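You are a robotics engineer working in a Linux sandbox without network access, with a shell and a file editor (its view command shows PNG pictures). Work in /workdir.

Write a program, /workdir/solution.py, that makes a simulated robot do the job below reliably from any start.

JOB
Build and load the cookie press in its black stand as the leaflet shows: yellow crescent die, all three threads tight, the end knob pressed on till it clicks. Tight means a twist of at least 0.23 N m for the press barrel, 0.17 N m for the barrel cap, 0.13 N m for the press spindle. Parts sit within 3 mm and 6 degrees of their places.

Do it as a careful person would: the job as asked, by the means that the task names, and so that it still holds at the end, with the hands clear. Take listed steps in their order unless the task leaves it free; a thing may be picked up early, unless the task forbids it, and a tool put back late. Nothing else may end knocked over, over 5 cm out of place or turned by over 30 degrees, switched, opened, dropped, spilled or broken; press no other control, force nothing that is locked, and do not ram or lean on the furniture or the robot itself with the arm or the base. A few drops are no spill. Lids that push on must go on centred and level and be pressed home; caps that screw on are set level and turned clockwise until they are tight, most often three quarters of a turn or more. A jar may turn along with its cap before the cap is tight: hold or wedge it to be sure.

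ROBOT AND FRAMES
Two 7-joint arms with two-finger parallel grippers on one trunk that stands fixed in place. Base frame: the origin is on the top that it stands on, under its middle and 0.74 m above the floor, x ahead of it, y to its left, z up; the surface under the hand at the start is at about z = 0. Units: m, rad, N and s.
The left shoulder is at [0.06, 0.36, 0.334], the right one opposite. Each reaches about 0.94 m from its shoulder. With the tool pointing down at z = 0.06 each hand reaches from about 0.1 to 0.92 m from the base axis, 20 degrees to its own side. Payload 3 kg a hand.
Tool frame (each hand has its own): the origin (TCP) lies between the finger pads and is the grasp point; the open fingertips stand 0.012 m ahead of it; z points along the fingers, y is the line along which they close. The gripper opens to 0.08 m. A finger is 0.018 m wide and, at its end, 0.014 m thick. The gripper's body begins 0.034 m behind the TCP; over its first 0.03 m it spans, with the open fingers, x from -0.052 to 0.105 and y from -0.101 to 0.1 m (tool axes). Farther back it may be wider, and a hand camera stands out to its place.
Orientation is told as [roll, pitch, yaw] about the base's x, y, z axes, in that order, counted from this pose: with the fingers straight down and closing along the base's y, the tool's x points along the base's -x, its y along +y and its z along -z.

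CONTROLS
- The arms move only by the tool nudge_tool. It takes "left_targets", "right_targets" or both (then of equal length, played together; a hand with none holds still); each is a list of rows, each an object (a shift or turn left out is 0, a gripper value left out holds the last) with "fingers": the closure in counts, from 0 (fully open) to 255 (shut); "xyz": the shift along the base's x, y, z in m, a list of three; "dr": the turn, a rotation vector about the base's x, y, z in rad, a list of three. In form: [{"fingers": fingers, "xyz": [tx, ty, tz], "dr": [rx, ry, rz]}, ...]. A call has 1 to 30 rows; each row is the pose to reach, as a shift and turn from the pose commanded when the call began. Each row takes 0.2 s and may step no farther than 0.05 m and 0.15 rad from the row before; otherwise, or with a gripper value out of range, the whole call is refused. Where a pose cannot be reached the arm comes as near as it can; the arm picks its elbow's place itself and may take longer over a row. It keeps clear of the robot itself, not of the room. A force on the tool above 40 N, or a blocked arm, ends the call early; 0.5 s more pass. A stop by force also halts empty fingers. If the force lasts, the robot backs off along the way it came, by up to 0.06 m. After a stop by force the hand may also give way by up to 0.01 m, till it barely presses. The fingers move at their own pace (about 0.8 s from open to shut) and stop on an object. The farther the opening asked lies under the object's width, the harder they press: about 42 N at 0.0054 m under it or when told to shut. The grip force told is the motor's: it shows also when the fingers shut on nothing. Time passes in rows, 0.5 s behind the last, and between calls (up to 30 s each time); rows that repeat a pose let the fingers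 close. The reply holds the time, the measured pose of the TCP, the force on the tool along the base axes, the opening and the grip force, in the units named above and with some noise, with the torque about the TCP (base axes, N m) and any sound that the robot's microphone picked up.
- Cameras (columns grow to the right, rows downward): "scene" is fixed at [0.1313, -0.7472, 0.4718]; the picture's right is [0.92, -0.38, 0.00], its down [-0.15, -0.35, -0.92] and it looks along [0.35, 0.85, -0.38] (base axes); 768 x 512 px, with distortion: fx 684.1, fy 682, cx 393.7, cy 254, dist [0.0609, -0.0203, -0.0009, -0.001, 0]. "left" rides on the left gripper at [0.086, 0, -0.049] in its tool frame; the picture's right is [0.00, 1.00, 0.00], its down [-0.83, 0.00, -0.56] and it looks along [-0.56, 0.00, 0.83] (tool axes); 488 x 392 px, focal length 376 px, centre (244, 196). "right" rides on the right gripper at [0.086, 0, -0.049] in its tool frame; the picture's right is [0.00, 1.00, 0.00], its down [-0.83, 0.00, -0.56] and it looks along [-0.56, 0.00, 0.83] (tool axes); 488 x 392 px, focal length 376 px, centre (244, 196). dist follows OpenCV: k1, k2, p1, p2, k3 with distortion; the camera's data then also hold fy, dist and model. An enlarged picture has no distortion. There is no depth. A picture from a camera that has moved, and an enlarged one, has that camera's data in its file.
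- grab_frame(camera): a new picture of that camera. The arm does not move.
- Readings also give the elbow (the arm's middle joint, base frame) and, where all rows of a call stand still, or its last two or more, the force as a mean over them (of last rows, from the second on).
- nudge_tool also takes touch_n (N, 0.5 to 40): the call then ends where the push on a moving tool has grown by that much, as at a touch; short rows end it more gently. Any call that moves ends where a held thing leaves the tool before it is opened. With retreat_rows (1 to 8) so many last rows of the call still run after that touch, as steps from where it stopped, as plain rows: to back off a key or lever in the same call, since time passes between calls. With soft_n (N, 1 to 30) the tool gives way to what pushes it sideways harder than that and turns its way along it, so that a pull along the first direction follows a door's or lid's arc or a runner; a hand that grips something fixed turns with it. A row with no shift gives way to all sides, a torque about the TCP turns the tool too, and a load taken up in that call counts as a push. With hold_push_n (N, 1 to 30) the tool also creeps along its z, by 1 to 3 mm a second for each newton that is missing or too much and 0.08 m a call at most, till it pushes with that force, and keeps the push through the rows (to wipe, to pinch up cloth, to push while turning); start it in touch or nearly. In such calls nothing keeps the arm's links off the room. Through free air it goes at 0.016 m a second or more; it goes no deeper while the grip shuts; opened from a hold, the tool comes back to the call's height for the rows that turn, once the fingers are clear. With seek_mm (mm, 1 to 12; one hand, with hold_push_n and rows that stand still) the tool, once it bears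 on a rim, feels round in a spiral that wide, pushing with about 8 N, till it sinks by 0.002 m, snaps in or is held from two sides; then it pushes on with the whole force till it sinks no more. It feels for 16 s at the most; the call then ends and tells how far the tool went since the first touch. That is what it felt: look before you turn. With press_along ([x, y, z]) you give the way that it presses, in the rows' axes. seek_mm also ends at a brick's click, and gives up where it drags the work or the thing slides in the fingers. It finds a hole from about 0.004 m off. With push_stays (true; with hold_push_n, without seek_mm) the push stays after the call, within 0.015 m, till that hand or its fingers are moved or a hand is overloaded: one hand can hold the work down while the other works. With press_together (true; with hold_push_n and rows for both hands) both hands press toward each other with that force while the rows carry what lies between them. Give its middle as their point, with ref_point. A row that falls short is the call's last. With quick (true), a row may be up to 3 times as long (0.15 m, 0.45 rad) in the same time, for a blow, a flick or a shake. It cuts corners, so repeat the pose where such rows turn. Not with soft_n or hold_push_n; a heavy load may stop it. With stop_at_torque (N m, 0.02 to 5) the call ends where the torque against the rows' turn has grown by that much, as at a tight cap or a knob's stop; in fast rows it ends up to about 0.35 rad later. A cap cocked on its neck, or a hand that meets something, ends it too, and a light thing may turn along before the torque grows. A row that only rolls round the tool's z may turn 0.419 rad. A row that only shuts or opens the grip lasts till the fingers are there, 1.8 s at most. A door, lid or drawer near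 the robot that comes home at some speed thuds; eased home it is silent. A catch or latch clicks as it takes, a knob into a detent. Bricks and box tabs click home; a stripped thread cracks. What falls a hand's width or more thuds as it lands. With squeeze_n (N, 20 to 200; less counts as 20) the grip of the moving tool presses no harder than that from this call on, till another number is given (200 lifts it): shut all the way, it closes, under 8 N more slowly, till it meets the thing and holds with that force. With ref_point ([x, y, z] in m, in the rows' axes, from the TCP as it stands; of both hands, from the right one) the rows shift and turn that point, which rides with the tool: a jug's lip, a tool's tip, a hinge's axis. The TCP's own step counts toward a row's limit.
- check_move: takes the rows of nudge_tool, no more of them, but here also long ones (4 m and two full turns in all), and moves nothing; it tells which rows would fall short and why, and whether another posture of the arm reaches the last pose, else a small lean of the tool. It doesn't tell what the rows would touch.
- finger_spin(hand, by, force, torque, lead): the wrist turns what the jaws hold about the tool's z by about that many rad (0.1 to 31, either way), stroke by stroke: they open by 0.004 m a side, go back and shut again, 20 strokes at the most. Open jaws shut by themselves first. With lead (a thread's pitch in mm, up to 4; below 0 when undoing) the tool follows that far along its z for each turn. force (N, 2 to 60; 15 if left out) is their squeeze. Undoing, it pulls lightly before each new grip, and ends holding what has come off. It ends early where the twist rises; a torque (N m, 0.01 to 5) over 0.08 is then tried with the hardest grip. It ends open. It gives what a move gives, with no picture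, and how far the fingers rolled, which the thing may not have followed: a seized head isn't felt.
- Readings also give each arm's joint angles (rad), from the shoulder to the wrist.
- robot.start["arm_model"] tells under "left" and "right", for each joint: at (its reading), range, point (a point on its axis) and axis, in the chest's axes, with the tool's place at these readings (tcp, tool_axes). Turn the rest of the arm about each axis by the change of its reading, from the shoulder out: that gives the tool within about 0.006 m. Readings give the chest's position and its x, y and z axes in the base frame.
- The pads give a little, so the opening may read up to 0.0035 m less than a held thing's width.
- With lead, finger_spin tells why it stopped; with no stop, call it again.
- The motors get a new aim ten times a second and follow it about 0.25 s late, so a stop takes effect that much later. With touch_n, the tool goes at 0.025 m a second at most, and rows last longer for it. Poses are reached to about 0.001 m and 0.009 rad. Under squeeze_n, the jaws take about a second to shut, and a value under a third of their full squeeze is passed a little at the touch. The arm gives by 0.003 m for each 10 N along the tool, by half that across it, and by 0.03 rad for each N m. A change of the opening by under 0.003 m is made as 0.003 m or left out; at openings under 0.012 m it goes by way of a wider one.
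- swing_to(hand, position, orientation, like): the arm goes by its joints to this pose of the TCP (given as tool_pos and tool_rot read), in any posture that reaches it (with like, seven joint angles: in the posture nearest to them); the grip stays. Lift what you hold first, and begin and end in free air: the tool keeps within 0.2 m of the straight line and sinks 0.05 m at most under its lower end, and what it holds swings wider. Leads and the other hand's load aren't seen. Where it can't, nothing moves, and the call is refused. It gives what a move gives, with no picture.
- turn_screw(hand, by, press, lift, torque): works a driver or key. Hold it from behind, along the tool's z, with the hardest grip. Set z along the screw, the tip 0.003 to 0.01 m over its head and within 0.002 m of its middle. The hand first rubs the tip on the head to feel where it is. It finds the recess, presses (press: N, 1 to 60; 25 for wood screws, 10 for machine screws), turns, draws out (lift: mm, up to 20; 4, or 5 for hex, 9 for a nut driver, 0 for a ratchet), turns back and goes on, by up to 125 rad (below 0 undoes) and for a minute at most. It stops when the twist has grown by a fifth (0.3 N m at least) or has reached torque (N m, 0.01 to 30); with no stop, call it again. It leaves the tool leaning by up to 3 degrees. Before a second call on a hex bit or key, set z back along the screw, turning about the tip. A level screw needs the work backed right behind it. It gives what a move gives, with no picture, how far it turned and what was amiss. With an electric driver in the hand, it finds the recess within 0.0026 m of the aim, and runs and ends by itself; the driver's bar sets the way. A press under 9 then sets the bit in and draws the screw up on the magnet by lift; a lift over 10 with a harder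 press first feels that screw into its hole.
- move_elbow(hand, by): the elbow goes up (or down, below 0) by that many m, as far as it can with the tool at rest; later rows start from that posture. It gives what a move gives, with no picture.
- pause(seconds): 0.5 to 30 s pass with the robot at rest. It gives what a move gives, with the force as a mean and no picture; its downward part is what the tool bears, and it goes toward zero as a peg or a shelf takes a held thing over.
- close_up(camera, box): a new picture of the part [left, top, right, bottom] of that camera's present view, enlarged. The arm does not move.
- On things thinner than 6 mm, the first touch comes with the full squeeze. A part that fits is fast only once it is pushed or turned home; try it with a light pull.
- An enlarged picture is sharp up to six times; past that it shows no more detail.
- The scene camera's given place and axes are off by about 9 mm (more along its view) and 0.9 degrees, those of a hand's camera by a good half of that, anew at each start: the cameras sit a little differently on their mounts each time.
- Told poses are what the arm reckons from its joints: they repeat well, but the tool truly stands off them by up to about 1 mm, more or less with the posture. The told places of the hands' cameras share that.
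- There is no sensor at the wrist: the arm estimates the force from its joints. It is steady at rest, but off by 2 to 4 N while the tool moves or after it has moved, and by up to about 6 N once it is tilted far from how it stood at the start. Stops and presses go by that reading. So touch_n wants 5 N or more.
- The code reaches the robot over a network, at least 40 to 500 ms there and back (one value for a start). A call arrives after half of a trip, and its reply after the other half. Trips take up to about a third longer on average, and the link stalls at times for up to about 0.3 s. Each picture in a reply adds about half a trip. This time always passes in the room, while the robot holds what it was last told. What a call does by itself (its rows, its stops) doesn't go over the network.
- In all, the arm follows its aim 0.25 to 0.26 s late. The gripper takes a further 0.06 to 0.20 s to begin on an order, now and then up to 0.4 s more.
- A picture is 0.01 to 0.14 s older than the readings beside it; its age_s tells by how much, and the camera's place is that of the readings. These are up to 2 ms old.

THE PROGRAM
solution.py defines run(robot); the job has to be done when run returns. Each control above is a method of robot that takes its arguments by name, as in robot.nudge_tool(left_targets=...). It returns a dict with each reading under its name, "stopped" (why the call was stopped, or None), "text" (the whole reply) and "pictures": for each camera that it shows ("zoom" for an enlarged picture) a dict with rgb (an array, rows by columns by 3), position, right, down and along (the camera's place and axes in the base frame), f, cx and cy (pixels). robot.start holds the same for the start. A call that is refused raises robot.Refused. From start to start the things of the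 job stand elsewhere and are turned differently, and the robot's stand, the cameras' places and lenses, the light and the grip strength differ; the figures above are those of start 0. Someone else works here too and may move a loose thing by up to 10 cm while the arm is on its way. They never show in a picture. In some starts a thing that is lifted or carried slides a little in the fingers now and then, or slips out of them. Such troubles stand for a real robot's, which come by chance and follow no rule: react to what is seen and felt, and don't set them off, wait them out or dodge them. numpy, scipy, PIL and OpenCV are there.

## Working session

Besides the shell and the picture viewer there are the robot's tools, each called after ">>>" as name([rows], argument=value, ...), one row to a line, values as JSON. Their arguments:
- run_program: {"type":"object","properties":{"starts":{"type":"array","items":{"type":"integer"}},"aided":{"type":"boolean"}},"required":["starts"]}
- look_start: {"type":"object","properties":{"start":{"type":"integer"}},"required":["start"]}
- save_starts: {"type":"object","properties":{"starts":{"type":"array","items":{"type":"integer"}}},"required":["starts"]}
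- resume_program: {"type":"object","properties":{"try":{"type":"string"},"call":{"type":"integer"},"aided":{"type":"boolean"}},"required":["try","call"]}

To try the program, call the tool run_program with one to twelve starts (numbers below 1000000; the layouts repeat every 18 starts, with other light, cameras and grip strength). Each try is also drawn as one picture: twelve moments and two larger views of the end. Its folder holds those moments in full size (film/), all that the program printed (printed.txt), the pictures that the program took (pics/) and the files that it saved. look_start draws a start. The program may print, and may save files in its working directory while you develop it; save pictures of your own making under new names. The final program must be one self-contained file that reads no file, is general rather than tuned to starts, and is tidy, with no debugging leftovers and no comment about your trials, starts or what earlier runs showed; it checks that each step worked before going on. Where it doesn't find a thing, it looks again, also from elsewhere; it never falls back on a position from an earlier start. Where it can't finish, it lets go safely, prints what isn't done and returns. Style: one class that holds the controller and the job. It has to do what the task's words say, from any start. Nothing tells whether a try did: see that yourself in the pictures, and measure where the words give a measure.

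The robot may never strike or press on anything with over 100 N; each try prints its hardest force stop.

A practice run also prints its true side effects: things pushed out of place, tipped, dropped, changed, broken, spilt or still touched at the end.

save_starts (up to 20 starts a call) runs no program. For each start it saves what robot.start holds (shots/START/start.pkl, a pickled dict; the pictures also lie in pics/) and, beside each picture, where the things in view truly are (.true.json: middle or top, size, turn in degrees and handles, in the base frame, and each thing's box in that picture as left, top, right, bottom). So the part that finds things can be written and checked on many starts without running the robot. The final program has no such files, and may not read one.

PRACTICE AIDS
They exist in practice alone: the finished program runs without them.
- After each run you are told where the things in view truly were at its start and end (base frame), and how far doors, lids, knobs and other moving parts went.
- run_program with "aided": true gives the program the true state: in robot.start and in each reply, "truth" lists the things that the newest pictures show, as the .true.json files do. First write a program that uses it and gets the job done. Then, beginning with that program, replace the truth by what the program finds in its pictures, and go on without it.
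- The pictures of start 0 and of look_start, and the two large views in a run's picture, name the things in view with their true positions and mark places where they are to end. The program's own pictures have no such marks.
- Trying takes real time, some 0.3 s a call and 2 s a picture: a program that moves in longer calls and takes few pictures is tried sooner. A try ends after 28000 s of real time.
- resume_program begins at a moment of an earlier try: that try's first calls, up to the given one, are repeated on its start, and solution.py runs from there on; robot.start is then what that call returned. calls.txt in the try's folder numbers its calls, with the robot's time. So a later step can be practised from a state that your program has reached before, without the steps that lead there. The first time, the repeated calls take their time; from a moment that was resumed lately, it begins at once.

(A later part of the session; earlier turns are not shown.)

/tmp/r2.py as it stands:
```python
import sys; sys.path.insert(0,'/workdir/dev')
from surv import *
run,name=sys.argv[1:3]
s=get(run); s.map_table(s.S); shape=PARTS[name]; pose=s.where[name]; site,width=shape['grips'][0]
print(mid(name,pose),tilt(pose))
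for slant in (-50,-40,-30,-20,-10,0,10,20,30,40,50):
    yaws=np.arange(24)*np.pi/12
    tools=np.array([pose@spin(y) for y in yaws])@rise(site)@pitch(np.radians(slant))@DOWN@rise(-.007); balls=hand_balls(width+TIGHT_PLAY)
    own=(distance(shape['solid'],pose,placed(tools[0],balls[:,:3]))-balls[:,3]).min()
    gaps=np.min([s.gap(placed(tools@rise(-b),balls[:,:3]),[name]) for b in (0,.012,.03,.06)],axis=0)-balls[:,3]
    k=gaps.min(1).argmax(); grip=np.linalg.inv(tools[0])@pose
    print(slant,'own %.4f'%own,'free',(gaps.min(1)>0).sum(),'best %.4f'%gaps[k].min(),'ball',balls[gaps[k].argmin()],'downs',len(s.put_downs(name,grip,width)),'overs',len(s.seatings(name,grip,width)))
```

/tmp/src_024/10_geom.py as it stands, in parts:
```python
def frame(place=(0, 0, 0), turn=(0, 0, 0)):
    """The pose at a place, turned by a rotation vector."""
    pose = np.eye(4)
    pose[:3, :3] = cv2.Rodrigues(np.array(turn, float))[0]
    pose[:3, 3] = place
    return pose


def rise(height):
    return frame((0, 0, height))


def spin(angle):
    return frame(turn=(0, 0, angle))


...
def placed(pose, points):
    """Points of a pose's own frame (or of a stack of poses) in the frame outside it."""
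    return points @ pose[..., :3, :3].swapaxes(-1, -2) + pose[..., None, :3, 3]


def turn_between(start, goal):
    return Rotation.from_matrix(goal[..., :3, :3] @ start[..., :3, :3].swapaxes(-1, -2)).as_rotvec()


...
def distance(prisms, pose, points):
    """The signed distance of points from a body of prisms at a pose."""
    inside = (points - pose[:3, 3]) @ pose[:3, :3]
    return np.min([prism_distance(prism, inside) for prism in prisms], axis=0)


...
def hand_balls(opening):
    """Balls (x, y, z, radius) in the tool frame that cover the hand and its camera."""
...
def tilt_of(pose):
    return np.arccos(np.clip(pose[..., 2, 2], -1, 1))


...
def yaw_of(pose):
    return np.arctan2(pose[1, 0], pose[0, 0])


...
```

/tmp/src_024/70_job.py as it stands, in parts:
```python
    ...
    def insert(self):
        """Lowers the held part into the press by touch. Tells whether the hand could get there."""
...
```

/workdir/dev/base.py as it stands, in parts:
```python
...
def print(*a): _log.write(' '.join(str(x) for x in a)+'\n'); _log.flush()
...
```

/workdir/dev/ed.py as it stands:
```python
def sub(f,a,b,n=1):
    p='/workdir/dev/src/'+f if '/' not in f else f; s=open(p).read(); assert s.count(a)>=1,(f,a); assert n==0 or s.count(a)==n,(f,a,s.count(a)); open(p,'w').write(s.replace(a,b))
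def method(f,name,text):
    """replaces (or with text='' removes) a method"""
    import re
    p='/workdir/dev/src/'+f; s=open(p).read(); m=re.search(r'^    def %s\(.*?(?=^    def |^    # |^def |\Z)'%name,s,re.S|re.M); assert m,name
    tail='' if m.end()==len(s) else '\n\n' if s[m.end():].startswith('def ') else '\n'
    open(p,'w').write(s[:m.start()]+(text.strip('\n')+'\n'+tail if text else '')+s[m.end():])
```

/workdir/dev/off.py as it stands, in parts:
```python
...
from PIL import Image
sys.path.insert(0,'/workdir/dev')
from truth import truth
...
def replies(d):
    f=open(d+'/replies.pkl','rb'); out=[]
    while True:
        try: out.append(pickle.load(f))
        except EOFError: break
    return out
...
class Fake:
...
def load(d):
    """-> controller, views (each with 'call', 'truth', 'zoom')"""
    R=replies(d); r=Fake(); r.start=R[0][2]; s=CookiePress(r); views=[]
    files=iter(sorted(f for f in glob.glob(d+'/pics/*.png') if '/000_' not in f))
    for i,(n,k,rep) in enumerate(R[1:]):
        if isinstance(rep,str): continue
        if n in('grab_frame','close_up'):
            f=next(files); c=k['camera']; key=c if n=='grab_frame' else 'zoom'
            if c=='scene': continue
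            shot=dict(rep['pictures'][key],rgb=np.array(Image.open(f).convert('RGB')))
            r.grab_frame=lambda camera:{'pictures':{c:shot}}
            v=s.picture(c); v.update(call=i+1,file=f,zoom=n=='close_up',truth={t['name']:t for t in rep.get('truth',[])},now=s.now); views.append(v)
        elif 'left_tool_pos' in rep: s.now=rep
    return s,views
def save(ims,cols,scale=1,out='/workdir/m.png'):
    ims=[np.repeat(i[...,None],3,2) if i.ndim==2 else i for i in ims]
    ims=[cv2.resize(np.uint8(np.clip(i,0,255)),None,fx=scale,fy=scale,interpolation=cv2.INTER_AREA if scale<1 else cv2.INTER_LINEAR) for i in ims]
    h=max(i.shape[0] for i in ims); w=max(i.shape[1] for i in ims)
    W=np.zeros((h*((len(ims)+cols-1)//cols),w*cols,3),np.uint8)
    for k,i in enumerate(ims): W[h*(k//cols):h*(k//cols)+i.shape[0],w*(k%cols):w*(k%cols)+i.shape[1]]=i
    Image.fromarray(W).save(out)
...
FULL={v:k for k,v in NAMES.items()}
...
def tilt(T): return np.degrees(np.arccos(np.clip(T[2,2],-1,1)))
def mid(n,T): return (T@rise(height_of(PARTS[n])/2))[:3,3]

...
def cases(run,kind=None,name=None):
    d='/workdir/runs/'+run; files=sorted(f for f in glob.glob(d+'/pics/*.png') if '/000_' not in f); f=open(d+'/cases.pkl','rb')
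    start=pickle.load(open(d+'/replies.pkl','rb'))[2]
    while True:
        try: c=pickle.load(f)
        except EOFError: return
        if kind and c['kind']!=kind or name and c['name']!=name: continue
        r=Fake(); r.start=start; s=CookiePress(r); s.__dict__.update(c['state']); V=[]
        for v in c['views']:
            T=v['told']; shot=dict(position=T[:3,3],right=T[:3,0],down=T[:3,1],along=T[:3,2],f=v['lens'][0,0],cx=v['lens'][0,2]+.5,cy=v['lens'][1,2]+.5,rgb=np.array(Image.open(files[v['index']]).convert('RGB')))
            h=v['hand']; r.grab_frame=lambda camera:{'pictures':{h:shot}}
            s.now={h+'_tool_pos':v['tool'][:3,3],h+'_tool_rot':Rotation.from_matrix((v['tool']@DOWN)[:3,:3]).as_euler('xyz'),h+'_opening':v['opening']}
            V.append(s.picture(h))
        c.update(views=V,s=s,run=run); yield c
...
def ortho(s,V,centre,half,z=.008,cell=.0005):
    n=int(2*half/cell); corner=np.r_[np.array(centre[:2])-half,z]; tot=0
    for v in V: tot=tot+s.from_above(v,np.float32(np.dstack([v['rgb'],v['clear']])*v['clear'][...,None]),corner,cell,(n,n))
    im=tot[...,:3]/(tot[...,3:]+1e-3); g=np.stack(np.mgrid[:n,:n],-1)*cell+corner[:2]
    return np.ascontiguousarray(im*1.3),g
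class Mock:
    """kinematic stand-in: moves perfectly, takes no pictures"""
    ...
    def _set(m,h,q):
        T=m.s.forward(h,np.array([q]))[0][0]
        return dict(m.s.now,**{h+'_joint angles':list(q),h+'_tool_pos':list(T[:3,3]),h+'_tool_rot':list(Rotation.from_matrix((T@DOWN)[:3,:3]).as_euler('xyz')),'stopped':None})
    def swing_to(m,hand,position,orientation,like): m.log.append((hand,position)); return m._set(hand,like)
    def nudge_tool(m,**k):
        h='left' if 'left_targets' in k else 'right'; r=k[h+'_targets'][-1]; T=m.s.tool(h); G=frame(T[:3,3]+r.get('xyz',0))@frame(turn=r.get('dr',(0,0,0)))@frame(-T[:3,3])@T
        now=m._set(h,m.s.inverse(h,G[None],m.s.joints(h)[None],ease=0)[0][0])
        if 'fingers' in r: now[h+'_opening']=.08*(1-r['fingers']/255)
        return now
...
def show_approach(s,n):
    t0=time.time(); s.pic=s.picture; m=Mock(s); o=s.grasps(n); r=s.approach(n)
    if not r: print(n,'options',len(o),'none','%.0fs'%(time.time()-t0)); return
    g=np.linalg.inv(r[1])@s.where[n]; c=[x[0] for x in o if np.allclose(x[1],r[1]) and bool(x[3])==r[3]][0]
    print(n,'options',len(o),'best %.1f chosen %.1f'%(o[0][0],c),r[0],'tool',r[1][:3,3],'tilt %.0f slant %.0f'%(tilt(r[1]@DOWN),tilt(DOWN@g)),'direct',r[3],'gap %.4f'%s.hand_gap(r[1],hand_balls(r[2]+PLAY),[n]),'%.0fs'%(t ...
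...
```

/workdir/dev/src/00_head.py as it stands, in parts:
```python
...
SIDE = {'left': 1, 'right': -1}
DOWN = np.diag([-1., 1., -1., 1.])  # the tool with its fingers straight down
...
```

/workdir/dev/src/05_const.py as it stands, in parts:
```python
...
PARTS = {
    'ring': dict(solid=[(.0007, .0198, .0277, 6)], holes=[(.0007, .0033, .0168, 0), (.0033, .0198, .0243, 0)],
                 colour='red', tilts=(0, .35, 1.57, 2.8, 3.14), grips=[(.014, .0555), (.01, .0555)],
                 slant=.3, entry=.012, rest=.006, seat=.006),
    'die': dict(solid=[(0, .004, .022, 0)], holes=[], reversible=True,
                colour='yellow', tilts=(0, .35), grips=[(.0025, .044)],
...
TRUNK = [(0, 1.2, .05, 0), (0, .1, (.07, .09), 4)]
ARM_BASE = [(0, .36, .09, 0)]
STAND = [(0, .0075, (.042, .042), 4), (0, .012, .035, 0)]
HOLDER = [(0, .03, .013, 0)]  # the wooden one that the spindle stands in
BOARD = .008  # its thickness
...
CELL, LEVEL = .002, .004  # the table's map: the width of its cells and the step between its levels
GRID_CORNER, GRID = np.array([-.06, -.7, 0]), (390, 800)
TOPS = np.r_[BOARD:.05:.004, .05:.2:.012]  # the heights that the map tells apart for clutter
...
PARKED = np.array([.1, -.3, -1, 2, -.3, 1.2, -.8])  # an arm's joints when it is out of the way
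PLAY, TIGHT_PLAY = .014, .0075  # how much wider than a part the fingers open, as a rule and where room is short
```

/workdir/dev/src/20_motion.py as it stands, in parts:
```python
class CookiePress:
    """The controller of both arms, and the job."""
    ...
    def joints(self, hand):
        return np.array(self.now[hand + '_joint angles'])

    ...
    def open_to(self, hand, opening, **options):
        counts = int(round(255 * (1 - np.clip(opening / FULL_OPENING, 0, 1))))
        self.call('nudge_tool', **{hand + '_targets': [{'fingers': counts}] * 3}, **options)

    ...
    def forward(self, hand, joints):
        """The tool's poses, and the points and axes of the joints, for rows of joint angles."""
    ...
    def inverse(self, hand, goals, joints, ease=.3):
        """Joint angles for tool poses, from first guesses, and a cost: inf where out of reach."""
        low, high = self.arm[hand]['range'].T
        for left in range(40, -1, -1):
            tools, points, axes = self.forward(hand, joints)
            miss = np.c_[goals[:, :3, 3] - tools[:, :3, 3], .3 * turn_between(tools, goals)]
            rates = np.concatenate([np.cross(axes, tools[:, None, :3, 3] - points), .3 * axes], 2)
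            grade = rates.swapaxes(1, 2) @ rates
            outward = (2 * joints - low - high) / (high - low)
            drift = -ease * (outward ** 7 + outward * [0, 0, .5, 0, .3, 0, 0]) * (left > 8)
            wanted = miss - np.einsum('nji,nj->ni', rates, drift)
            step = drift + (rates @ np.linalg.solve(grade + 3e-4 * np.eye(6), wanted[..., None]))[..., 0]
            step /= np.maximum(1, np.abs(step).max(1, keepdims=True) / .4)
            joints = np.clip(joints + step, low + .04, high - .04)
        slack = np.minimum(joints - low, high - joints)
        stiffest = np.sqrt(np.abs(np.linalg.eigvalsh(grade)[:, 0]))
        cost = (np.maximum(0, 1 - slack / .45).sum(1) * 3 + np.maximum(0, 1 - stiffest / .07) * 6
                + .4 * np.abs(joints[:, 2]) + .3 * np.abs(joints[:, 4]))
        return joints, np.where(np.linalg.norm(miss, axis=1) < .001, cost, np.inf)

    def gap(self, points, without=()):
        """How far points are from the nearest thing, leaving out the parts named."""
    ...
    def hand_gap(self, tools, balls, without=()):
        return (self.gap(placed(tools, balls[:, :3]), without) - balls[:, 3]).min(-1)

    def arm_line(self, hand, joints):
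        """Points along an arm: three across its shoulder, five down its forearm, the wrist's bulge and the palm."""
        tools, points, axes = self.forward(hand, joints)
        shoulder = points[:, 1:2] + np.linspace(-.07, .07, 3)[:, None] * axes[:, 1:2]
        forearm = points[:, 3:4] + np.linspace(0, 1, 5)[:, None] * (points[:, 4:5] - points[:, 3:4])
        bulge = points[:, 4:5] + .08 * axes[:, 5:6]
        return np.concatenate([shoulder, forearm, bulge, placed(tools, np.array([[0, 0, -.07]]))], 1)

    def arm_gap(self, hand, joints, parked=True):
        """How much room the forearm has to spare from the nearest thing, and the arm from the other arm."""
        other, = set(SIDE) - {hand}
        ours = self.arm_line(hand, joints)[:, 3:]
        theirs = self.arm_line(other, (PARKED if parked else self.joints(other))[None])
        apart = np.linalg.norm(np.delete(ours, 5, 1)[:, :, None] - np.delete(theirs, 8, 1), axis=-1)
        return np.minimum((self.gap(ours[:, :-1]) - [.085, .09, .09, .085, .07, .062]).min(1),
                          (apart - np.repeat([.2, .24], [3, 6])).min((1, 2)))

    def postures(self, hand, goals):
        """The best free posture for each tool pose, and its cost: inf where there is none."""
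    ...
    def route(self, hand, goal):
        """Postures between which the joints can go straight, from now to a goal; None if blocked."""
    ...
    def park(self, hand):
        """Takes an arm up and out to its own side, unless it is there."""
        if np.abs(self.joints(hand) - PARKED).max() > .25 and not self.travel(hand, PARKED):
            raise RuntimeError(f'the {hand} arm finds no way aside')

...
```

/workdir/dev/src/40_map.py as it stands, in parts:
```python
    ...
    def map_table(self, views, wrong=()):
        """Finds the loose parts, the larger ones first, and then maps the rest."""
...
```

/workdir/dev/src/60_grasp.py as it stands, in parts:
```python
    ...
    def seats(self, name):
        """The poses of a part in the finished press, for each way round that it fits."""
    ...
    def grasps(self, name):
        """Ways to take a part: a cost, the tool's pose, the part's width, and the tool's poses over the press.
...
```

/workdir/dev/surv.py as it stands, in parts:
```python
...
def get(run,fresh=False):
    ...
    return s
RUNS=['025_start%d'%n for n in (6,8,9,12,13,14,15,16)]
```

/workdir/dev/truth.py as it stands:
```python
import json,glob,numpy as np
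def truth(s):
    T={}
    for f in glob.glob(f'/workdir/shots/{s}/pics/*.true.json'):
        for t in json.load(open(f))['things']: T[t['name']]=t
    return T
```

```bash
cd /workdir
cat > /tmp/e1.py <<'E'
import sys; sys.path.insert(0,'/workdir/dev')
from ed import *
sub('05_const.py',"ARM_BASE = [(0, .36, .09, 0)]\n","""ARM_BASE = [(0, .149, .095, 0), (0, .4, .068, 0)]
# The radii of the balls that cover an arm: shoulder, upper arm, forearm, wrist and hand.
ARM_RADII = np.array([.077, .077, .077, .075, .11, .1, .09, .08, .055, .062, .062, .065, .11])
""")
method('20_motion.py','arm_line','''
    def arm_balls(self, hand, joints):
        """The middles of the balls that cover an arm, for rows of joint angles."""
        tools, points, axes = self.forward(hand, joints)
        shoulder, elbow, wrist = points[:, 1:2], points[:, 3:4], points[:, 4:5]
        return np.concatenate([shoulder + np.array([[-.07], [0], [.07]]) * axes[:, 1:2], (shoulder + elbow) / 2,
                               elbow + np.array([[0], [.2], [.4], [.55], [.75], [1]]) * (wrist - elbow),
                               wrist + .07 * axes[:, 5:6], placed(tools, np.array([[0, 0, -.215], [0, 0, -.07]]))], 1)
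''')
method('20_motion.py','arm_gap','''
    def arm_gap(self, hand, joints, parked=True):
        """How much room the forearm and wrist have from the nearest thing, and the arm from the other arm."""
        other, = set(SIDE) - {hand}
        ours, radii = self.arm_balls(hand, joints)[:, 4:], ARM_RADII[4:]
        theirs = self.arm_balls(other, (PARKED if parked else self.joints(other))[None])
        apart = np.linalg.norm(ours[:, :, None] - theirs, axis=-1) - radii[:, None] - ARM_RADII
        return np.minimum((self.gap(ours) - radii)[:, :-1].min(1), apart.min((1, 2)))
''')
E
python3 /tmp/e1.py
cat > /tmp/ref.py <<'E'
import sys; sys.path.insert(0,'/workdir/dev')
from off import *
def detail(s,h,q):
    o,=set(SIDE)-{h}; ours=s.arm_balls(h,q)[:,4:]; rad=ARM_RADII[4:]; th=s.arm_balls(o,s.joints(o)[None])
    ap=np.linalg.norm(ours[:,:,None]-th,axis=-1)-rad[:,None]-ARM_RADII
    g=np.min([distance(p,T,ours) for p,T in s.fixtures[:3]],axis=0)-rad; g=g[:,:-1]
    b=hand_balls(s.now[h+'_opening']); P=placed(s.forward(h,q)[0],b[:,:3]); hg=np.min([distance(p,T,P) for p,T in s.fixtures[:3]],axis=0)-b[:,3]
    return 'apart %.3f %s body %.3f %s hand %.3f'%(ap.min(),np.array(np.unravel_index(ap.argmin(),ap.shape)),g.min(),np.array(np.unravel_index(g.argmin(),g.shape)),hg.min()),min(ap.min(),g.min(),hg.min())
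ok=[]
for run in sorted(glob.glob('/workdir/runs/02[3456]_*')):
    if not os.path.exists(run+'/replies.pkl'): continue
    R=replies(run); r=Fake(); r.start=R[0][2]; s=CookiePress(r); seen=set()
    for i,(n,k,rep) in enumerate(R):
        if n=='swing_to' and 'like' in k:
            h=k['hand']; q=np.linspace(s.joints(h),k['like'],21); t,m=detail(s,h,q)
            if isinstance(rep,str):
                key=tuple(np.round(k['like'],1))
                if key not in seen: seen.add(key); print(run[-11:],i,h,'REFUSED',t,rep[-60:])
            else: ok.append((m,run[-11:],i,t))
        if isinstance(rep,dict) and 'left_tool_pos' in rep: s.now=rep
ok.sort(); print(len(ok)); [print(o) for o in ok[:12]]
E
python3 /tmp/ref.py 2>&1 | cut -c1-200 | head -60
```

```text
023_start10 204 right REFUSED apart 0.033 [1 6 0] body 0.023 [0 0] hand 0.044 it found no way there; nothing moved
/024_start1 464 right REFUSED apart 0.444 [0 7 0] body 0.054 [20  2] hand 0.141 it found no way there; nothing moved
024_start10 175 right REFUSED apart 0.057 [5 6 0] body 0.030 [0 0] hand 0.044 it found no way there; nothing moved
025_start15 505 left REFUSED apart 0.027 [18  7  2] body 0.047 [0 0] hand 0.000 it found no way there; nothing moved
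025_start15 506 left REFUSED apart 0.028 [18  7  2] body 0.047 [0 0] hand 0.001 it found no way there; nothing moved
025_start15 522 left REFUSED apart 0.026 [17  7  2] body 0.045 [0 0] hand 0.000 it found no way there; nothing moved
025_start15 523 left REFUSED apart 0.026 [17  7  2] body 0.045 [0 0] hand 0.001 it found no way there; nothing moved
025_start15 524 left REFUSED apart 0.027 [17  7  2] body 0.045 [0 0] hand 0.001 it found no way there; nothing moved
3866
(np.float64(-0.029578930093464476), '023_start10', 60, 'apart 0.086 [20  8  0] body -0.030 [0 6] hand 0.045')
(np.float64(-0.027863194849574585), '023_start10', 58, 'apart 0.092 [13  8  0] body -0.028 [20  6] hand 0.033')
(np.float64(-0.021758194410202145), '024_start10', 431, 'apart 0.131 [20  8  0] body -0.022 [19  6] hand 0.011')
(np.float64(-0.02126519818215543), '023_start10', 52, 'apart 0.117 [0 8 0] body -0.021 [0 6] hand 0.017')
(np.float64(-0.02085228279622857), '023_start10', 50, 'apart 0.102 [9 8 0] body -0.021 [20  6] hand 0.017')
(np.float64(-0.019849012641810604), '024_start10', 433, 'apart 0.128 [14  8  0] body -0.020 [0 6] hand 0.012')
(np.float64(-0.019298638320805167), '024_start10', 434, 'apart 0.129 [0 8 0] body -0.019 [0 6] hand 0.011')
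(np.float64(-0.012829974229185206), '023_start10', 782, 'apart 0.155 [20  8  0] body -0.013 [10  6] hand 0.015')
(np.float64(-0.009390334244953336), '026_start13', 93, 'apart 0.093 [0 5 2] body -0.009 [20  0] hand 0.065')
(np.float64(-0.00854690274334799), '023_start10', 780, 'apart 0.238 [0 6 0] body -0.009 [4 6] hand 0.015')
(np.float64(-0.008506011878185171), '026_start14', 309, 'apart 0.089 [17  3  2] body -0.009 [20  0] hand 0.038')
(np.float64(-0.007656513068800552), '026_start14', 230, 'apart 0.066 [20  6  2] body -0.008 [20  0] hand 0.098')
```

```bash
cd /workdir; cat > /tmp/a.py <<'E'
import sys; sys.path.insert(0,'/workdir/dev')
from surv import *
def mapped(run):
    f='/tmp/map_%s.pkl'%run; s=get(run)
    if not os.path.exists(f):
        s.map_table(s.S); pickle.dump((s.where,s.clutter,s.spots),open(f,'wb'))
    s.where,s.clutter,s.spots=pickle.load(open(f,'rb'))
    sp=s.where.get('spindle')
    if sp is not None and tilt_of(sp)<.2: s.fixtures.append((HOLDER,frame((*sp[:2,3],BOARD))))
    return s
def upto(s,name):
    for n in PARTS:
        if n==name: break
        s.where[n]=s.seats(n)[0]; s.done.append(n)
if __name__=='__main__':
  for a in sys.argv[1:]:
    n,name=a.split(':'); run='025_start'+n; s=mapped(run)
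    if name=='err':
        print(run,{k:int(1e3*np.linalg.norm(mid(k,s.where[k])-s.truth[FULL[k]]['centre'])) if k in s.where else None for k in PARTS}); continue
    for nm in (PARTS if name=='all' else [name]):
        s=mapped(run); upto(s,nm); print(n,mid(nm,s.where[nm]).round(3),'t%.0f'%tilt(s.where[nm]),end=' '); show_approach(s,nm)
E
(python3 /tmp/a.py 6:err 8:err 9:err 12:err 8:die 9:die > /tmp/o1 2>&1 &  python3 /tmp/a.py 13:err 14:err 15:err 16:err 14:die 15:handle 13:barrel 16:barrel > /tmp/o2 2>&1; wait); cat /tmp/o1 /tmp/o2 | cut -c1-220
```

```text
025_start6 {'ring': 1, 'die': 0, 'barrel': 0, 'dough': 1, 'piston': 0, 'cap': 1, 'spindle': 2, 'handle': 1, 'knob': 2}
025_start8 {'ring': 0, 'die': 0, 'barrel': 1, 'dough': 1, 'piston': 1, 'cap': 1, 'spindle': 1, 'handle': 1, 'knob': 3}
025_start9 {'ring': 1, 'die': 1, 'barrel': 2, 'dough': 2, 'piston': 2, 'cap': 1, 'spindle': 2, 'handle': 2, 'knob': 3}
025_start12 {'ring': 0, 'die': 0, 'barrel': 0, 'dough': 1, 'piston': 1, 'cap': 0, 'spindle': 2, 'handle': 1, 'knob': 2}
8 [0.198 0.284 0.018] t1 die options 16 best 0.9 chosen 1.9 right tool [0.1985 0.283  0.0257] tilt 11 slant 10 direct True gap 0.0034 1s
9 [0.2   0.32  0.018] t4 die options 2 none 1s
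025_start13 {'ring': 0, 'die': 0, 'barrel': 1, 'dough': 1, 'piston': 1, 'cap': 0, 'spindle': 1, 'handle': 1, 'knob': 1}
025_start14 {'ring': 1, 'die': 1, 'barrel': 2, 'dough': 1, 'piston': 1, 'cap': 1, 'spindle': 1, 'handle': 1, 'knob': 2}
025_start15 {'ring': 1, 'die': 0, 'barrel': 1, 'dough': 1, 'piston': 0, 'cap': 1, 'spindle': 1, 'handle': 1, 'knob': 2}
025_start16 {'ring': 0, 'die': 0, 'barrel': 1, 'dough': 0, 'piston': 1, 'cap': 0, 'spindle': 2, 'handle': 2, 'knob': 3}
14 [0.213 0.326 0.019] t2 die options 16 none 1s
15 [ 0.23  -0.261  0.014] t10 handle options 19 best 18.2 chosen 18.2 left tool [ 0.2288 -0.2582  0.0243] tilt 30 slant 40 direct False gap 0.0008 2s
13 [0.296 0.463 0.035] t93 barrel options 158 best 15.7 chosen 20.1 right tool [0.2735 0.4521 0.0415] tilt 31 slant 100 direct False gap 0.0003 5s
16 [0.354 0.461 0.026] t94 barrel options 26 best 33.5 chosen 33.5 left tool [0.3507 0.4569 0.0336] tilt 33 slant 80 direct False gap -0.0020 5s
```

```bash
cd /workdir; cat > /tmp/b.py <<'E'
import sys; sys.path.insert(0,'/tmp')
from a import *
ims=[]
for n,name in ((9,'die'),(14,'die'),(8,'die'),(16,'barrel'),(13,'barrel'),(15,'handle')):
    s=mapped('025_start%d'%n); c=mid(name,s.where[name])
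    im,g=ortho(s,s.S,c,.13,z=.016,cell=.00065)
    cl=s.clutter[np.int32((g[...,0]-GRID_CORNER[0])/CELL+.5),np.int32((g[...,1]-GRID_CORNER[1])/CELL+.5)]
    for lv,col in ((2,(0,255,0)),(5,(0,0,255))):
        m=np.uint8(cl[...,lv]<0); im[cv2.morphologyEx(m,cv2.MORPH_GRADIENT,np.ones((2,2)))>0]=col
    cv2.putText(im,'%d %s'%(n,c.round(3)),(4,16),0,.5,(255,255,0),1); ims.append(im)
save(ims,3)
E
python3 /tmp/b.py; python3 /tmp/r2.py 025_start9 die;  python3 /tmp/r2.py 025_start14 die
```

```text
[0.2005 0.3198 0.0179] 3.8501475130957403
-50 own 0.0041 free 0 best -0.0374 ball [ 0.085  0.    -0.067  0.029] downs 6 overs 0
-40 own 0.0042 free 0 best -0.0228 ball [ 0.     0.039 -0.064  0.03 ] downs 5 overs 0
-30 own 0.0043 free 0 best -0.0130 ball [-0.014  -0.0713 -0.042   0.011 ] downs 4 overs 0
-20 own 0.0044 free 0 best -0.0133 ball [ 0.014  -0.0475 -0.042   0.011 ] downs 4 overs 12
-10 own 0.0045 free 0 best -0.0088 ball [ 0.014 -0.095 -0.042  0.011] downs 4 overs 12
0 own 0.0045 free 0 best -0.0069 ball [-0.04   0.    -0.064  0.025] downs 6 overs 12
10 own 0.0045 free 0 best -0.0114 ball [-0.014   0.0713 -0.042   0.011 ] downs 5 overs 12
20 own 0.0044 free 0 best -0.0133 ball [-0.014   0.0475 -0.042   0.011 ] downs 5 overs 12
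30 own 0.0043 free 0 best -0.0193 ball [-0.014   0.0475 -0.042   0.011 ] downs 3 overs 0
40 own 0.0042 free 0 best -0.0215 ball [-0.04   0.    -0.064  0.025] downs 3 overs 0
50 own 0.0041 free 0 best -0.0278 ball [ 0.     0.    -0.064  0.03 ] downs 4 overs 0
[0.213  0.3258 0.0191] 2.0896404485993956
-50 own 0.0041 free 0 best -0.0355 ball [ 0.085  0.    -0.067  0.029] downs 6 overs 0
-40 own 0.0042 free 0 best -0.0196 ball [ 0.085  0.    -0.067  0.029] downs 5 overs 0
-30 own 0.0043 free 0 best -0.0175 ball [-0.014 -0.095 -0.042  0.011] downs 4 overs 0
-20 own 0.0044 free 0 best -0.0073 ball [ 0.     0.039 -0.085  0.03 ] downs 4 overs 11
-10 own 0.0045 free 1 best 0.0040 ball [ 0.009  -0.0398  0.012   0.    ] downs 4 overs 11
0 own 0.0045 free 2 best 0.0030 ball [ 0.     0.    -0.145  0.068] downs 6 overs 12
10 own 0.0045 free 0 best -0.0084 ball [ 0.014 -0.095 -0.042  0.011] downs 5 overs 12
20 own 0.0044 free 0 best -0.0073 ball [ 0.    -0.039 -0.085  0.03 ] downs 5 overs 12
30 own 0.0043 free 0 best -0.0150 ball [ 0.014   0.0713 -0.042   0.011 ] downs 3 overs 0
40 own 0.0042 free 0 best -0.0150 ball [-0.04   0.    -0.064  0.025] downs 3 overs 0
50 own 0.0041 free 0 best -0.0185 ball [-0.04   0.    -0.064  0.025] downs 4 overs 0
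```

View /workdir/m.png

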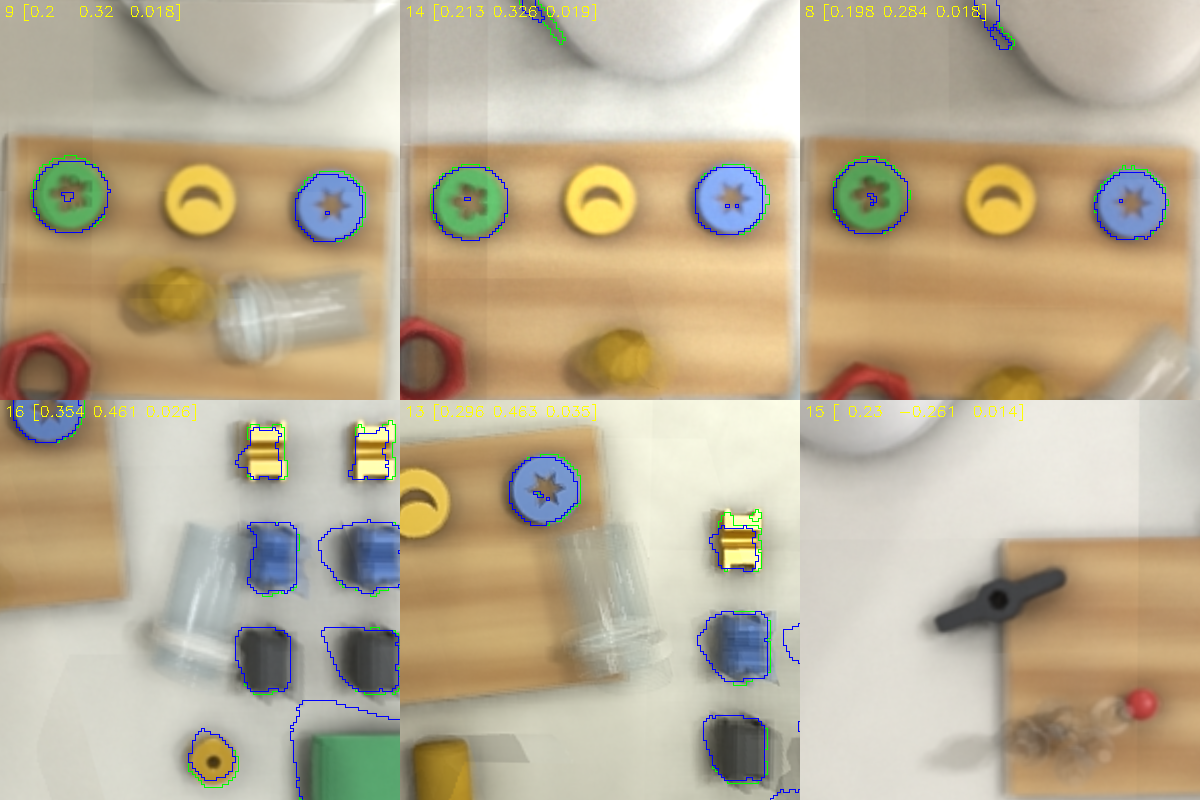

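```bash
cd /workdir; cat > /tmp/r.py <<'E'
import sys; sys.path.insert(0,'/tmp')
from a import *
n,name=sys.argv[1:3]
s=mapped('025_start'+n); upto(s,name)
for k in sys.argv[3:]: s.where.pop(k)
o=s.grasps(name); print(len(o), mid(name,s.where[name]))
tools=np.array([x[1] for x in o if x[3]])[:60]; print(len(tools))
rng=np.random.default_rng(0)
for hand in SIDE:
    n=len(tools); arm=s.arm[hand]; K=60
    seeds=rng.uniform(*arm['range'].T,(n*K,7))*.85
    G=np.repeat(tools,K,0); q,c=s.inverse(hand,G,seeds.reshape(-1,7),ease=.05); ok=np.isfinite(c)
    print(hand,'ik ok',ok.sum())
    if not ok.any(): continue
    q,c,G=q[ok],c[ok],G[ok]
    other,=set(SIDE)-{hand}; ours=s.arm_balls(hand,q)[:,4:]; rad=ARM_RADII[4:]
    g=(s.gap(ours)-rad)[:,:-1]
    for q1 in (.1,.7,-.5):
        theirs=s.arm_balls(other,(PARKED+[q1-.1,0,.1-q1,0,0,0,0])[None])
        apart=np.linalg.norm(ours[:,:,None]-theirs,axis=-1)-rad[:,None]-ARM_RADII
        room=np.minimum(g.min(1),apart.min((1,2)))
        for i in np.argsort(-room)[:3]:
            print('  q1 %.1f room %.3f cost %.1f tilt %.0f yaw %.0f'%(q1,room[i],c[i],tilt(G[i]@DOWN),np.degrees(yaw_of(G[i]@DOWN))),q[i].round(2),'gap %.3f'%g[i].min(),g[i].argmin(),'apart',apart[i].min().round(3),np.array(np.unravel_index(apart[i].argmin(),apart[i].shape)))
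print(s.arm['left']['range'].T)
E
python3 /tmp/r.py 14 die;  python3 /tmp/r.py 9 die dough barrel
```

```text
16 [0.213  0.3258 0.0191]
8
left ik ok 0
right ik ok 270
  q1 0.1 room 0.057 cost 3.4 tilt 12 yaw 138 [-2.66 -1.37 -2.03  1.52 -1.18  0.97 -0.59] gap 0.057 5 apart 0.068 [6 0]
  q1 0.1 room 0.057 cost 4.6 tilt 12 yaw 138 [-2.71 -1.49 -1.9   1.51 -1.34  1.08 -0.56] gap 0.057 5 apart 0.071 [6 0]
  q1 0.1 room 0.057 cost 2.4 tilt 12 yaw 138 [ 0.43  1.5   1.25  1.51 -1.34  1.08 -0.56] gap 0.057 5 apart 0.071 [6 0]
  q1 0.7 room 0.057 cost 3.4 tilt 12 yaw 138 [-2.66 -1.37 -2.03  1.52 -1.18  0.97 -0.59] gap 0.057 5 apart 0.066 [7 2]
  q1 0.7 room 0.057 cost 4.6 tilt 12 yaw 138 [-2.71 -1.49 -1.9   1.51 -1.34  1.08 -0.56] gap 0.057 5 apart 0.066 [7 2]
  q1 0.7 room 0.057 cost 2.4 tilt 12 yaw 138 [ 0.43  1.5   1.25  1.51 -1.34  1.08 -0.56] gap 0.057 5 apart 0.066 [7 2]
  q1 -0.5 room 0.042 cost 5.6 tilt 12 yaw 138 [-2.74 -1.61 -1.8   1.5  -1.47  1.17 -0.54] gap 0.055 5 apart 0.042 [7 0]
  q1 -0.5 room 0.042 cost 2.5 tilt 12 yaw 138 [ 0.42  1.52  1.26  1.51 -1.36  1.09 -0.55] gap 0.054 5 apart 0.042 [7 0]
  q1 -0.5 room 0.042 cost 3.6 tilt 12 yaw 138 [-2.67 -1.39 -2.01  1.51 -1.21  0.98 -0.58] gap 0.054 5 apart 0.042 [7 0]
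[[-2.8623 -1.7279 -2.8623  0.1047 -2.8623  0.25   -3.6477]
 [ 2.8623  1.7279  2.8623  3.0369  2.8623  3.1241  2.0769]]
13 [0.2005 0.3198 0.0179]
6
left ik ok 0
right ik ok 225
  q1 0.1 room 0.058 cost 5.3 tilt 13 yaw 138 [-2.74 -1.57 -1.83  1.53 -1.4   1.14 -0.53] gap 0.058 5 apart 0.071 [6 0]
  q1 0.1 room 0.056 cost 0.9 tilt 13 yaw 138 [ 0.5   1.3   1.05  1.55 -1.07  0.91 -0.61] gap 0.056 5 apart 0.063 [6 0]
  q1 0.1 room 0.056 cost 0.7 tilt 13 yaw 138 [ 0.54  1.25  0.98  1.56 -0.98  0.86 -0.64] gap 0.056 5 apart 0.06 [6 0]
  q1 0.7 room 0.058 cost 5.3 tilt 13 yaw 138 [-2.74 -1.57 -1.83  1.53 -1.4   1.14 -0.53] gap 0.058 5 apart 0.065 [7 2]
  q1 0.7 room 0.056 cost 0.9 tilt 13 yaw 138 [ 0.5   1.3   1.05  1.55 -1.07  0.91 -0.61] gap 0.056 5 apart 0.065 [7 2]
  q1 0.7 room 0.056 cost 0.7 tilt 13 yaw 138 [ 0.54  1.25  0.98  1.56 -0.98  0.86 -0.64] gap 0.056 5 apart 0.065 [7 2]
  q1 -0.5 room 0.038 cost 5.5 tilt 13 yaw 138 [-2.75 -1.6  -1.81  1.53 -1.43  1.16 -0.53] gap 0.056 5 apart 0.038 [7 0]
  q1 -0.5 room 0.038 cost 0.7 tilt 13 yaw 138 [ 0.55  1.24  0.97  1.56 -0.97  0.85 -0.64] gap 0.053 5 apart 0.038 [7 0]
  q1 -0.5 room 0.038 cost 3.8 tilt 13 yaw 138 [-2.68 -1.41 -1.99  1.54 -1.2   0.99 -0.57] gap 0.054 5 apart 0.038 [7 0]
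[[-2.8623 -1.7279 -2.8623  0.1047 -2.8623  0.25   -3.6477]
 [ 2.8623  1.7279  2.8623  3.0369  2.8623  3.1241  2.0769]]
```

```bash
cd /workdir; cat > /tmp/r3.py <<'E'
import sys; sys.path.insert(0,'/tmp')
from a import *
n,name=sys.argv[1:3]
s=mapped('025_start'+n); upto(s,name)
for k in sys.argv[3:]: s.where.pop(k)
o=s.grasps(name); Mock(s)
for c,T,w,ov in o[:16]:
    line='%.1f %s tilt %.0f yaw %.0f gap %.4f '%(c,bool(ov),tilt(T@DOWN),np.degrees(yaw_of(T@DOWN)),s.hand_gap(T,hand_balls(w+TIGHT_PLAY),[name]))
    for h in SIDE:
        q,cost=s.postures(h,[T@rise(-.06)])
        if np.isfinite(cost[0]):
            th,st=s.inverse(h,T[None],q,ease=0); up=s.inverse(h,(rise(.06)@T)[None],th,ease=0)[1]
            s.park(*set(SIDE)-{h}); s.open_to(h,w+TIGHT_PLAY)
            line+=' %s %.1f %.1f %.1f gap %.3f press %.1f route %s'%(h,cost[0],st[0],up[0],s.arm_gap(h,th)[0],s.postures(h,ov)[1].min() if ov else 0,s.route(h,q[0]) is not None)+str(q[0].round(1))
    print(line)
E
python3 /tmp/r3.py 14 die
```

```text
0.5 True tilt 2 yaw 138 gap 0.0030 
1.7 True tilt 2 yaw 138 gap 0.0040 
1.9 True tilt 12 yaw 138 gap 0.0025 
3.1 True tilt 12 yaw 138 gap 0.0034 
15.7 False tilt 2 yaw 138 gap 0.0040 
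16.1 False tilt 2 yaw 138 gap 0.0030 
16.5 False tilt 12 yaw 138 gap 0.0025 
17.6 False tilt 12 yaw 138 gap 0.0034 
24.1 True tilt 12 yaw -146 gap -0.0010 
38.7 False tilt 12 yaw -146 gap -0.0010 
39.5 True tilt 12 yaw -146 gap -0.0018 
42.2 True tilt 12 yaw 34 gap -0.0019 
45.9 True tilt 12 yaw 34 gap -0.0021 
54.0 False tilt 12 yaw -146 gap -0.0018 
56.8 False tilt 12 yaw 34 gap -0.0019 
60.4 False tilt 12 yaw 34 gap -0.0021 
```

```bash
cd /workdir; cat > /tmp/ik.py <<'E'
import sys; sys.path.insert(0,'/tmp')
from a import *
s=mapped('025_start14'); s.clutter=np.full((*GRID,len(TOPS)),.4,np.float32); s.where={}
rng=np.random.default_rng(0); G=[]
while len(G)<500:
    a=rng.uniform(0,6.28); t=rng.choice([0,.2,.5,1,1.4])
    T=frame((rng.uniform(.17,.42),rng.uniform(-.45,.52),rng.choice([.03,.09,.2])),t*np.array([np.cos(a),np.sin(a),0]))@spin(rng.uniform(0,6.28))@DOWN
    if s.hand_gap(T,hand_balls(.05))>.003: G.append(T)
G=np.array(G)
def inverse(self, hand, goals, joints, ease=.3, mode=0):
    low, high = self.arm[hand]['range'].T; first=joints
    for left in range(40, -1, -1):
        tools, points, axes = self.forward(hand, joints)
        miss = np.c_[goals[:, :3, 3] - tools[:, :3, 3], .3 * turn_between(tools, goals)]
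        rates = np.concatenate([np.cross(axes, tools[:, None, :3, 3] - points), .3 * axes], 2)
        grade = rates.swapaxes(1, 2) @ rates
        outward = (2 * joints - low - high) / (high - low)
        drift = -ease * (outward ** 7 + (outward * [0, 0, .5, 0, .3, 0, 0] if not mode else (joints-first)*[0,0,mode,0,0,0,0])) * (left > 8)
        wanted = miss - np.einsum('nji,nj->ni', rates, drift)
        step = drift + (rates @ np.linalg.solve(grade + 3e-4 * np.eye(6), wanted[..., None]))[..., 0]
        step /= np.maximum(1, np.abs(step).max(1, keepdims=True) / .4)
        joints = np.clip(joints + step, low + .04, high - .04)
    slack = np.minimum(joints - low, high - joints)
    stiffest = np.sqrt(np.abs(np.linalg.eigvalsh(grade)[:, 0]))
    cost = (np.maximum(0, 1 - slack / .45).sum(1) * 3 + np.maximum(0, 1 - stiffest / .07) * 6 + .4 * np.abs(joints[:, 2]) + .3 * np.abs(joints[:, 4]))
    return joints, np.where(np.linalg.norm(miss, axis=1) < .001, cost, np.inf)
def best(hand,S,ease,mode=0,aim=True):
    arm=s.arm[hand]; K=len(S); seeds=np.tile(S,(len(G),1,1)).astype(float)
    w=placed(G,np.array([[0,0,-.2]]))[:,0]-arm['point'][0]
    if aim: seeds[:,:,0]+=np.arctan2(w[:,1],w[:,0])[:,None]
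    q,c=inverse(s,hand,np.repeat(G,K,0),seeds.reshape(-1,7),ease,mode); room=s.arm_gap(hand,q)
    c=c+np.where(room<.01,np.inf,150*np.maximum(.03-room,0)); return c.reshape(-1,K),q.reshape(-1,K,7)
old=[[0,.2,e,2,0,1,r] for e,r in ((0,-2.4),(0,.8),(.9,-.8),(-.9,-.8))]
ref={h:best(h,rng.uniform(*s.arm[h]['range'].T,(40,7))*.85,.08,0,False) for h in SIDE}
R=np.concatenate([ref[h][0].min(1) for h in SIDE])
def rep(tag,*a):
    t=time.time(); c=np.concatenate([best(h,*a)[0].min(1) for h in SIDE]); ok=R<6
    print(tag,'ref good %d: found %d, near best %d, extra %d'%(ok.sum(),np.isfinite(c[ok]).sum(),(c[ok]<R[ok]+1.5).sum(),(c[~ok]<6).sum()),'%.0fs'%(time.time()-t),flush=True); return c
rep('old',old,.3)
rep('old ease .08',old,.08)
rep('old keep',old,.3,.5)
w=lambda e,r,d=.7,q2=.8:[-d*e,q2,e,2,-.8*e,1,r]
rep('4 keep',[w(0,-2.4),w(0,.8),w(1.2,-.8),w(-1.2,-.8)],.3,.5)
rep('6 keep',[w(0,-2.4),w(0,.8),w(.6,-.8),w(-.6,-.8),w(1.3,-.8),w(-1.3,-.8)],.3,.5)
rep('6 keep b',[w(e,r) for e in (-1.1,0,1.1) for r in (-2.4,.8)],.3,.5)
rep('6 keep b .15',[w(e,r) for e in (-1.1,0,1.1) for r in (-2.4,.8)],.3,.15)
rep('8 keep',[w(e,r) for e in (-1.3,-.4,.4,1.3) for r in (-2.4,.8)],.3,.3)
c=rep('8 keep+flip',[w(e,r) for e in (-1.1,0,1.1) for r in (-2.4,.8)]+[[0,.4,0,2,f,1.5,-.8] for f in (-2.2,2.2)],.3,.3)
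Q=np.concatenate([ref[h][1][np.arange(len(G)),ref[h][0].argmin(1)] for h in SIDE]); m=(R<6)&(c>R+1.5)
print(np.c_[Q[m],R[m],c[m]].round(1)[:14])
E
python3 /tmp/ik.py
```

```text
old ref good 735: found 567, near best 464, extra 2 1s
old ease .08 ref good 735: found 540, near best 423, extra 1 1s
old keep ref good 735: found 576, near best 518, extra 1 1s
4 keep ref good 735: found 645, near best 616, extra 4 1s
6 keep ref good 735: found 674, near best 658, extra 4 1s
6 keep b ref good 735: found 666, near best 645, extra 5 1s
6 keep b .15 ref good 735: found 665, near best 652, extra 4 1s
8 keep ref good 735: found 693, near best 683, extra 5 1s
8 keep+flip ref good 735: found 675, near best 658, extra 5 1s
[[ 1.2  0.2 -0.1  2.1  0.   0.8 -2.5  0.   inf]
 [ 1.1  0.8  0.2  1.4 -1.4  1.   0.4  1.   inf]
 [ 1.1  1.3  0.3  1.  -0.8  0.5  0.2  1.8  inf]
 [ 1.1  0.4  0.1  1.8 -0.   0.9 -1.6  0.   inf]
 [ 1.2  0.5 -0.   2.  -0.3  0.7  1.9  2.3  inf]
 [ 1.2  0.8 -0.   1.1  0.   1.2 -1.2  0.   inf]
 [ 0.1  1.   1.1  2.1 -1.8  0.5  0.4  2.2  inf]
 [ 1.2  0.1 -0.1  2.4 -1.8  0.7  0.   0.6  3.9]
 [ 1.1  0.5  0.2  1.6 -0.1  1.   0.6  0.1  inf]
 [ 0.8  0.7  0.5  1.9 -0.8  0.7  0.2  0.5  inf]
 [-0.3  0.8  1.5  2.4 -1.6  0.8 -1.5  1.1  inf]
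 [ 1.   0.8  0.3  1.7 -0.6  0.7  0.2  0.3  inf]
 [ 2.2  0.3 -1.   2.7  1.2  0.3  0.4  5.4  inf]
 [-0.1  0.9  1.3  2.4 -1.5  1.1 -2.2  1.   inf]]
```

```bash
cd /workdir; sed -i "s/seeds\[:,:,0\]+=np.arctan2(w\[:,1\],w\[:,0\])\[:,None\]/seeds[:,:,0]+=np.arctan2(w[:,1],w[:,0])[:,None]*arm['axis'][0,2]/" /tmp/ik.py; python3 /tmp/ik.py
```

```text
old ref good 735: found 627, near best 547, extra 2 1s
old ease .08 ref good 735: found 605, near best 521, extra 1 1s
old keep ref good 735: found 674, near best 639, extra 2 1s
4 keep ref good 735: found 711, near best 698, extra 4 1s
6 keep ref good 735: found 724, near best 719, extra 4 1s
6 keep b ref good 735: found 723, near best 710, extra 5 1s
6 keep b .15 ref good 735: found 723, near best 712, extra 4 1s
8 keep ref good 735: found 729, near best 723, extra 5 1s
8 keep+flip ref good 735: found 726, near best 713, extra 5 1s
[[ 2.2  0.3 -1.   2.7  1.2  0.3  0.4  5.4  inf]
 [-2.  -1.3  1.8  3.   1.5  2.2  0.8  4.5  inf]
 [-1.5 -0.6  2.1  2.7  1.7  0.6 -0.   2.8  4.6]
 [-0.4 -0.7 -0.3  3.  -0.2  1.  -2.6  2.9  6.2]
 [ 1.   0.5  0.3  2.3  1.1  0.4  0.6  2.5  inf]
 [-0.3 -1.2  1.2  2.9  1.1  1.3  0.9  3.1  7.1]
 [-0.7 -0.5  1.3  2.6  0.4  0.9  1.6  0.8  2.5]
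 [ 1.8  0.4 -0.9  2.6  2.1  0.4 -0.5  3.2  inf]
 [ 0.5 -1.3 -1.2  2.9 -1.2  1.4 -2.3  3.1  5.4]
 [-0.3 -0.3  1.6  2.6 -0.3  0.3  1.6  5.8  inf]
 [ 0.6 -1.3 -1.2  3.  -1.1  1.4 -1.7  3.6  5.2]
 [ 2.5  0.5 -1.4  2.8  1.1  0.5  0.7  4.   5.5]
 [-0.4 -1.   1.1  2.9  1.2  1.   0.5  3.1  6.3]
 [ 0.1  0.7  0.8  2.2  2.7  0.4  1.5  4.9  6.8]]
```

```bash
cd /workdir; cat > /tmp/el.py <<'E'
import sys; sys.path.insert(0,'/workdir/dev')
from off import *
rows=[]
for run in sorted(glob.glob('/workdir/runs/02[456]_*')):
    if not os.path.exists(run+'/replies.pkl'): continue
    R=replies(run); r=Fake(); r.start=R[0][2]; s=CookiePress(r); prev='x'
    for i,(n,k,rep) in enumerate(R):
        if isinstance(rep,dict) and 'left_tool_pos' in rep:
            if n=='nudge_tool':
                h='left' if 'left_targets' in k else 'right'; q0=s.joints(h); T0=s.forward(h,q0[None])[0]; q1=np.array(rep[h+'_joint angles']); T1,P1,_=s.forward(h,q1[None])
                qp=s.inverse(h,T1,q0[None],ease=0)[0]; Pp=s.forward(h,qp)[1]
                rows.append([abs(q0[2]),np.linalg.norm(Pp[0,3]-P1[0,3]),len(k[h+'_targets']),np.linalg.norm((T1-T0)[0,:3,3]),(q1[2]-qp[0,2])*np.sign(q0[2]),min(q0[6]+3.65,2.08-q0[6]),prev=='swing_to',*q0])
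            s.now=rep; prev=n
rows=np.array(rows)
for a,b in ((0,.2),(.2,.5),(.5,.9),(.9,3)):
    m=(rows[:,0]>=a)&(rows[:,0]<b); print(a,b,m.sum(),'elbow drift pct',np.percentile(rows[m,1],[50,90,99,100]),'q3 outward',np.percentile(rows[m,4],[1,10,50,90,99]))
print(rows[np.argsort(-rows[:,1])[:14]].round(2))
E
python3 /tmp/el.py
```

```text
0 0.2 1005 elbow drift pct [0.0002 0.0015 0.0157 0.3963] q3 outward [-0.0549 -0.0054  0.0004  0.0062  0.0213]
0.2 0.5 409 elbow drift pct [0.0002 0.0017 0.0659 0.0878] q3 outward [-0.0965 -0.0078  0.0003  0.0064  0.0792]
0.5 0.9 237 elbow drift pct [0.0002 0.0019 0.0068 0.0096] q3 outward [-0.0845 -0.0087  0.      0.0026  0.0145]
0.9 3 124 elbow drift pct [0.0001 0.0036 0.0233 0.1404] q3 outward [-0.0385 -0.0009 -0.      0.0016  0.0451]
[[ 0.13  0.4  14.    0.16 -1.87  1.12  1.    1.23  0.1  -0.13  2.66 -0.41  1.13  0.96]
 [ 0.06  0.18 14.    0.14 -1.01  2.74  1.    1.36  0.29 -0.06  2.45  1.81  0.4  -0.91]
 [ 0.19  0.16 14.    0.09  1.01  1.5   1.    1.08  0.87  0.19  1.38 -0.23  1.06 -2.15]
 [ 0.98  0.14  6.    0.14  0.65  2.32  0.    0.63  0.86  0.98  1.93  1.99 -0.3  -1.33]
 [ 0.08  0.1  14.    0.08  0.63  1.03  1.    1.16  0.49  0.08  1.98  0.06  1.22  1.05]
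 [ 0.09  0.1  14.    0.1   0.63  1.75  1.    1.14  0.86  0.09  1.41 -0.18  0.84 -1.9 ]
 [ 0.    0.1  14.    0.12  0.    2.24  1.    1.2   1.26  0.    0.65  0.15  1.14 -1.41]
 [ 0.39  0.09 14.    0.09  1.24  1.26  1.    1.06  1.23  0.39  0.68 -0.28  1.66 -2.39]
 [ 0.36  0.08 14.    0.1   0.49  1.74  1.    0.92  0.79  0.36  1.56 -0.43  0.86 -1.91]
 [ 0.2   0.08 14.    0.08  0.5   2.74  1.    1.09  0.83  0.2   1.56 -0.49  0.98 -0.66]
 [ 0.35  0.07 14.    0.12 -0.49  0.34  1.    1.4   0.94 -0.35  1.32  0.71  0.94 -3.31]
 [ 0.49  0.07 14.    0.04 -1.6   0.9   0.   -0.98  0.1   0.49  2.96 -0.49  0.11  1.18]
 [ 0.35  0.07 14.    0.13  0.42  2.62  1.    0.93  0.96  0.35  1.26 -0.24  1.04 -1.03]
 [ 0.13  0.06 14.    0.13 -0.47  1.77  1.    1.25  0.98 -0.13  1.13  0.19  1.08  0.31]]
```

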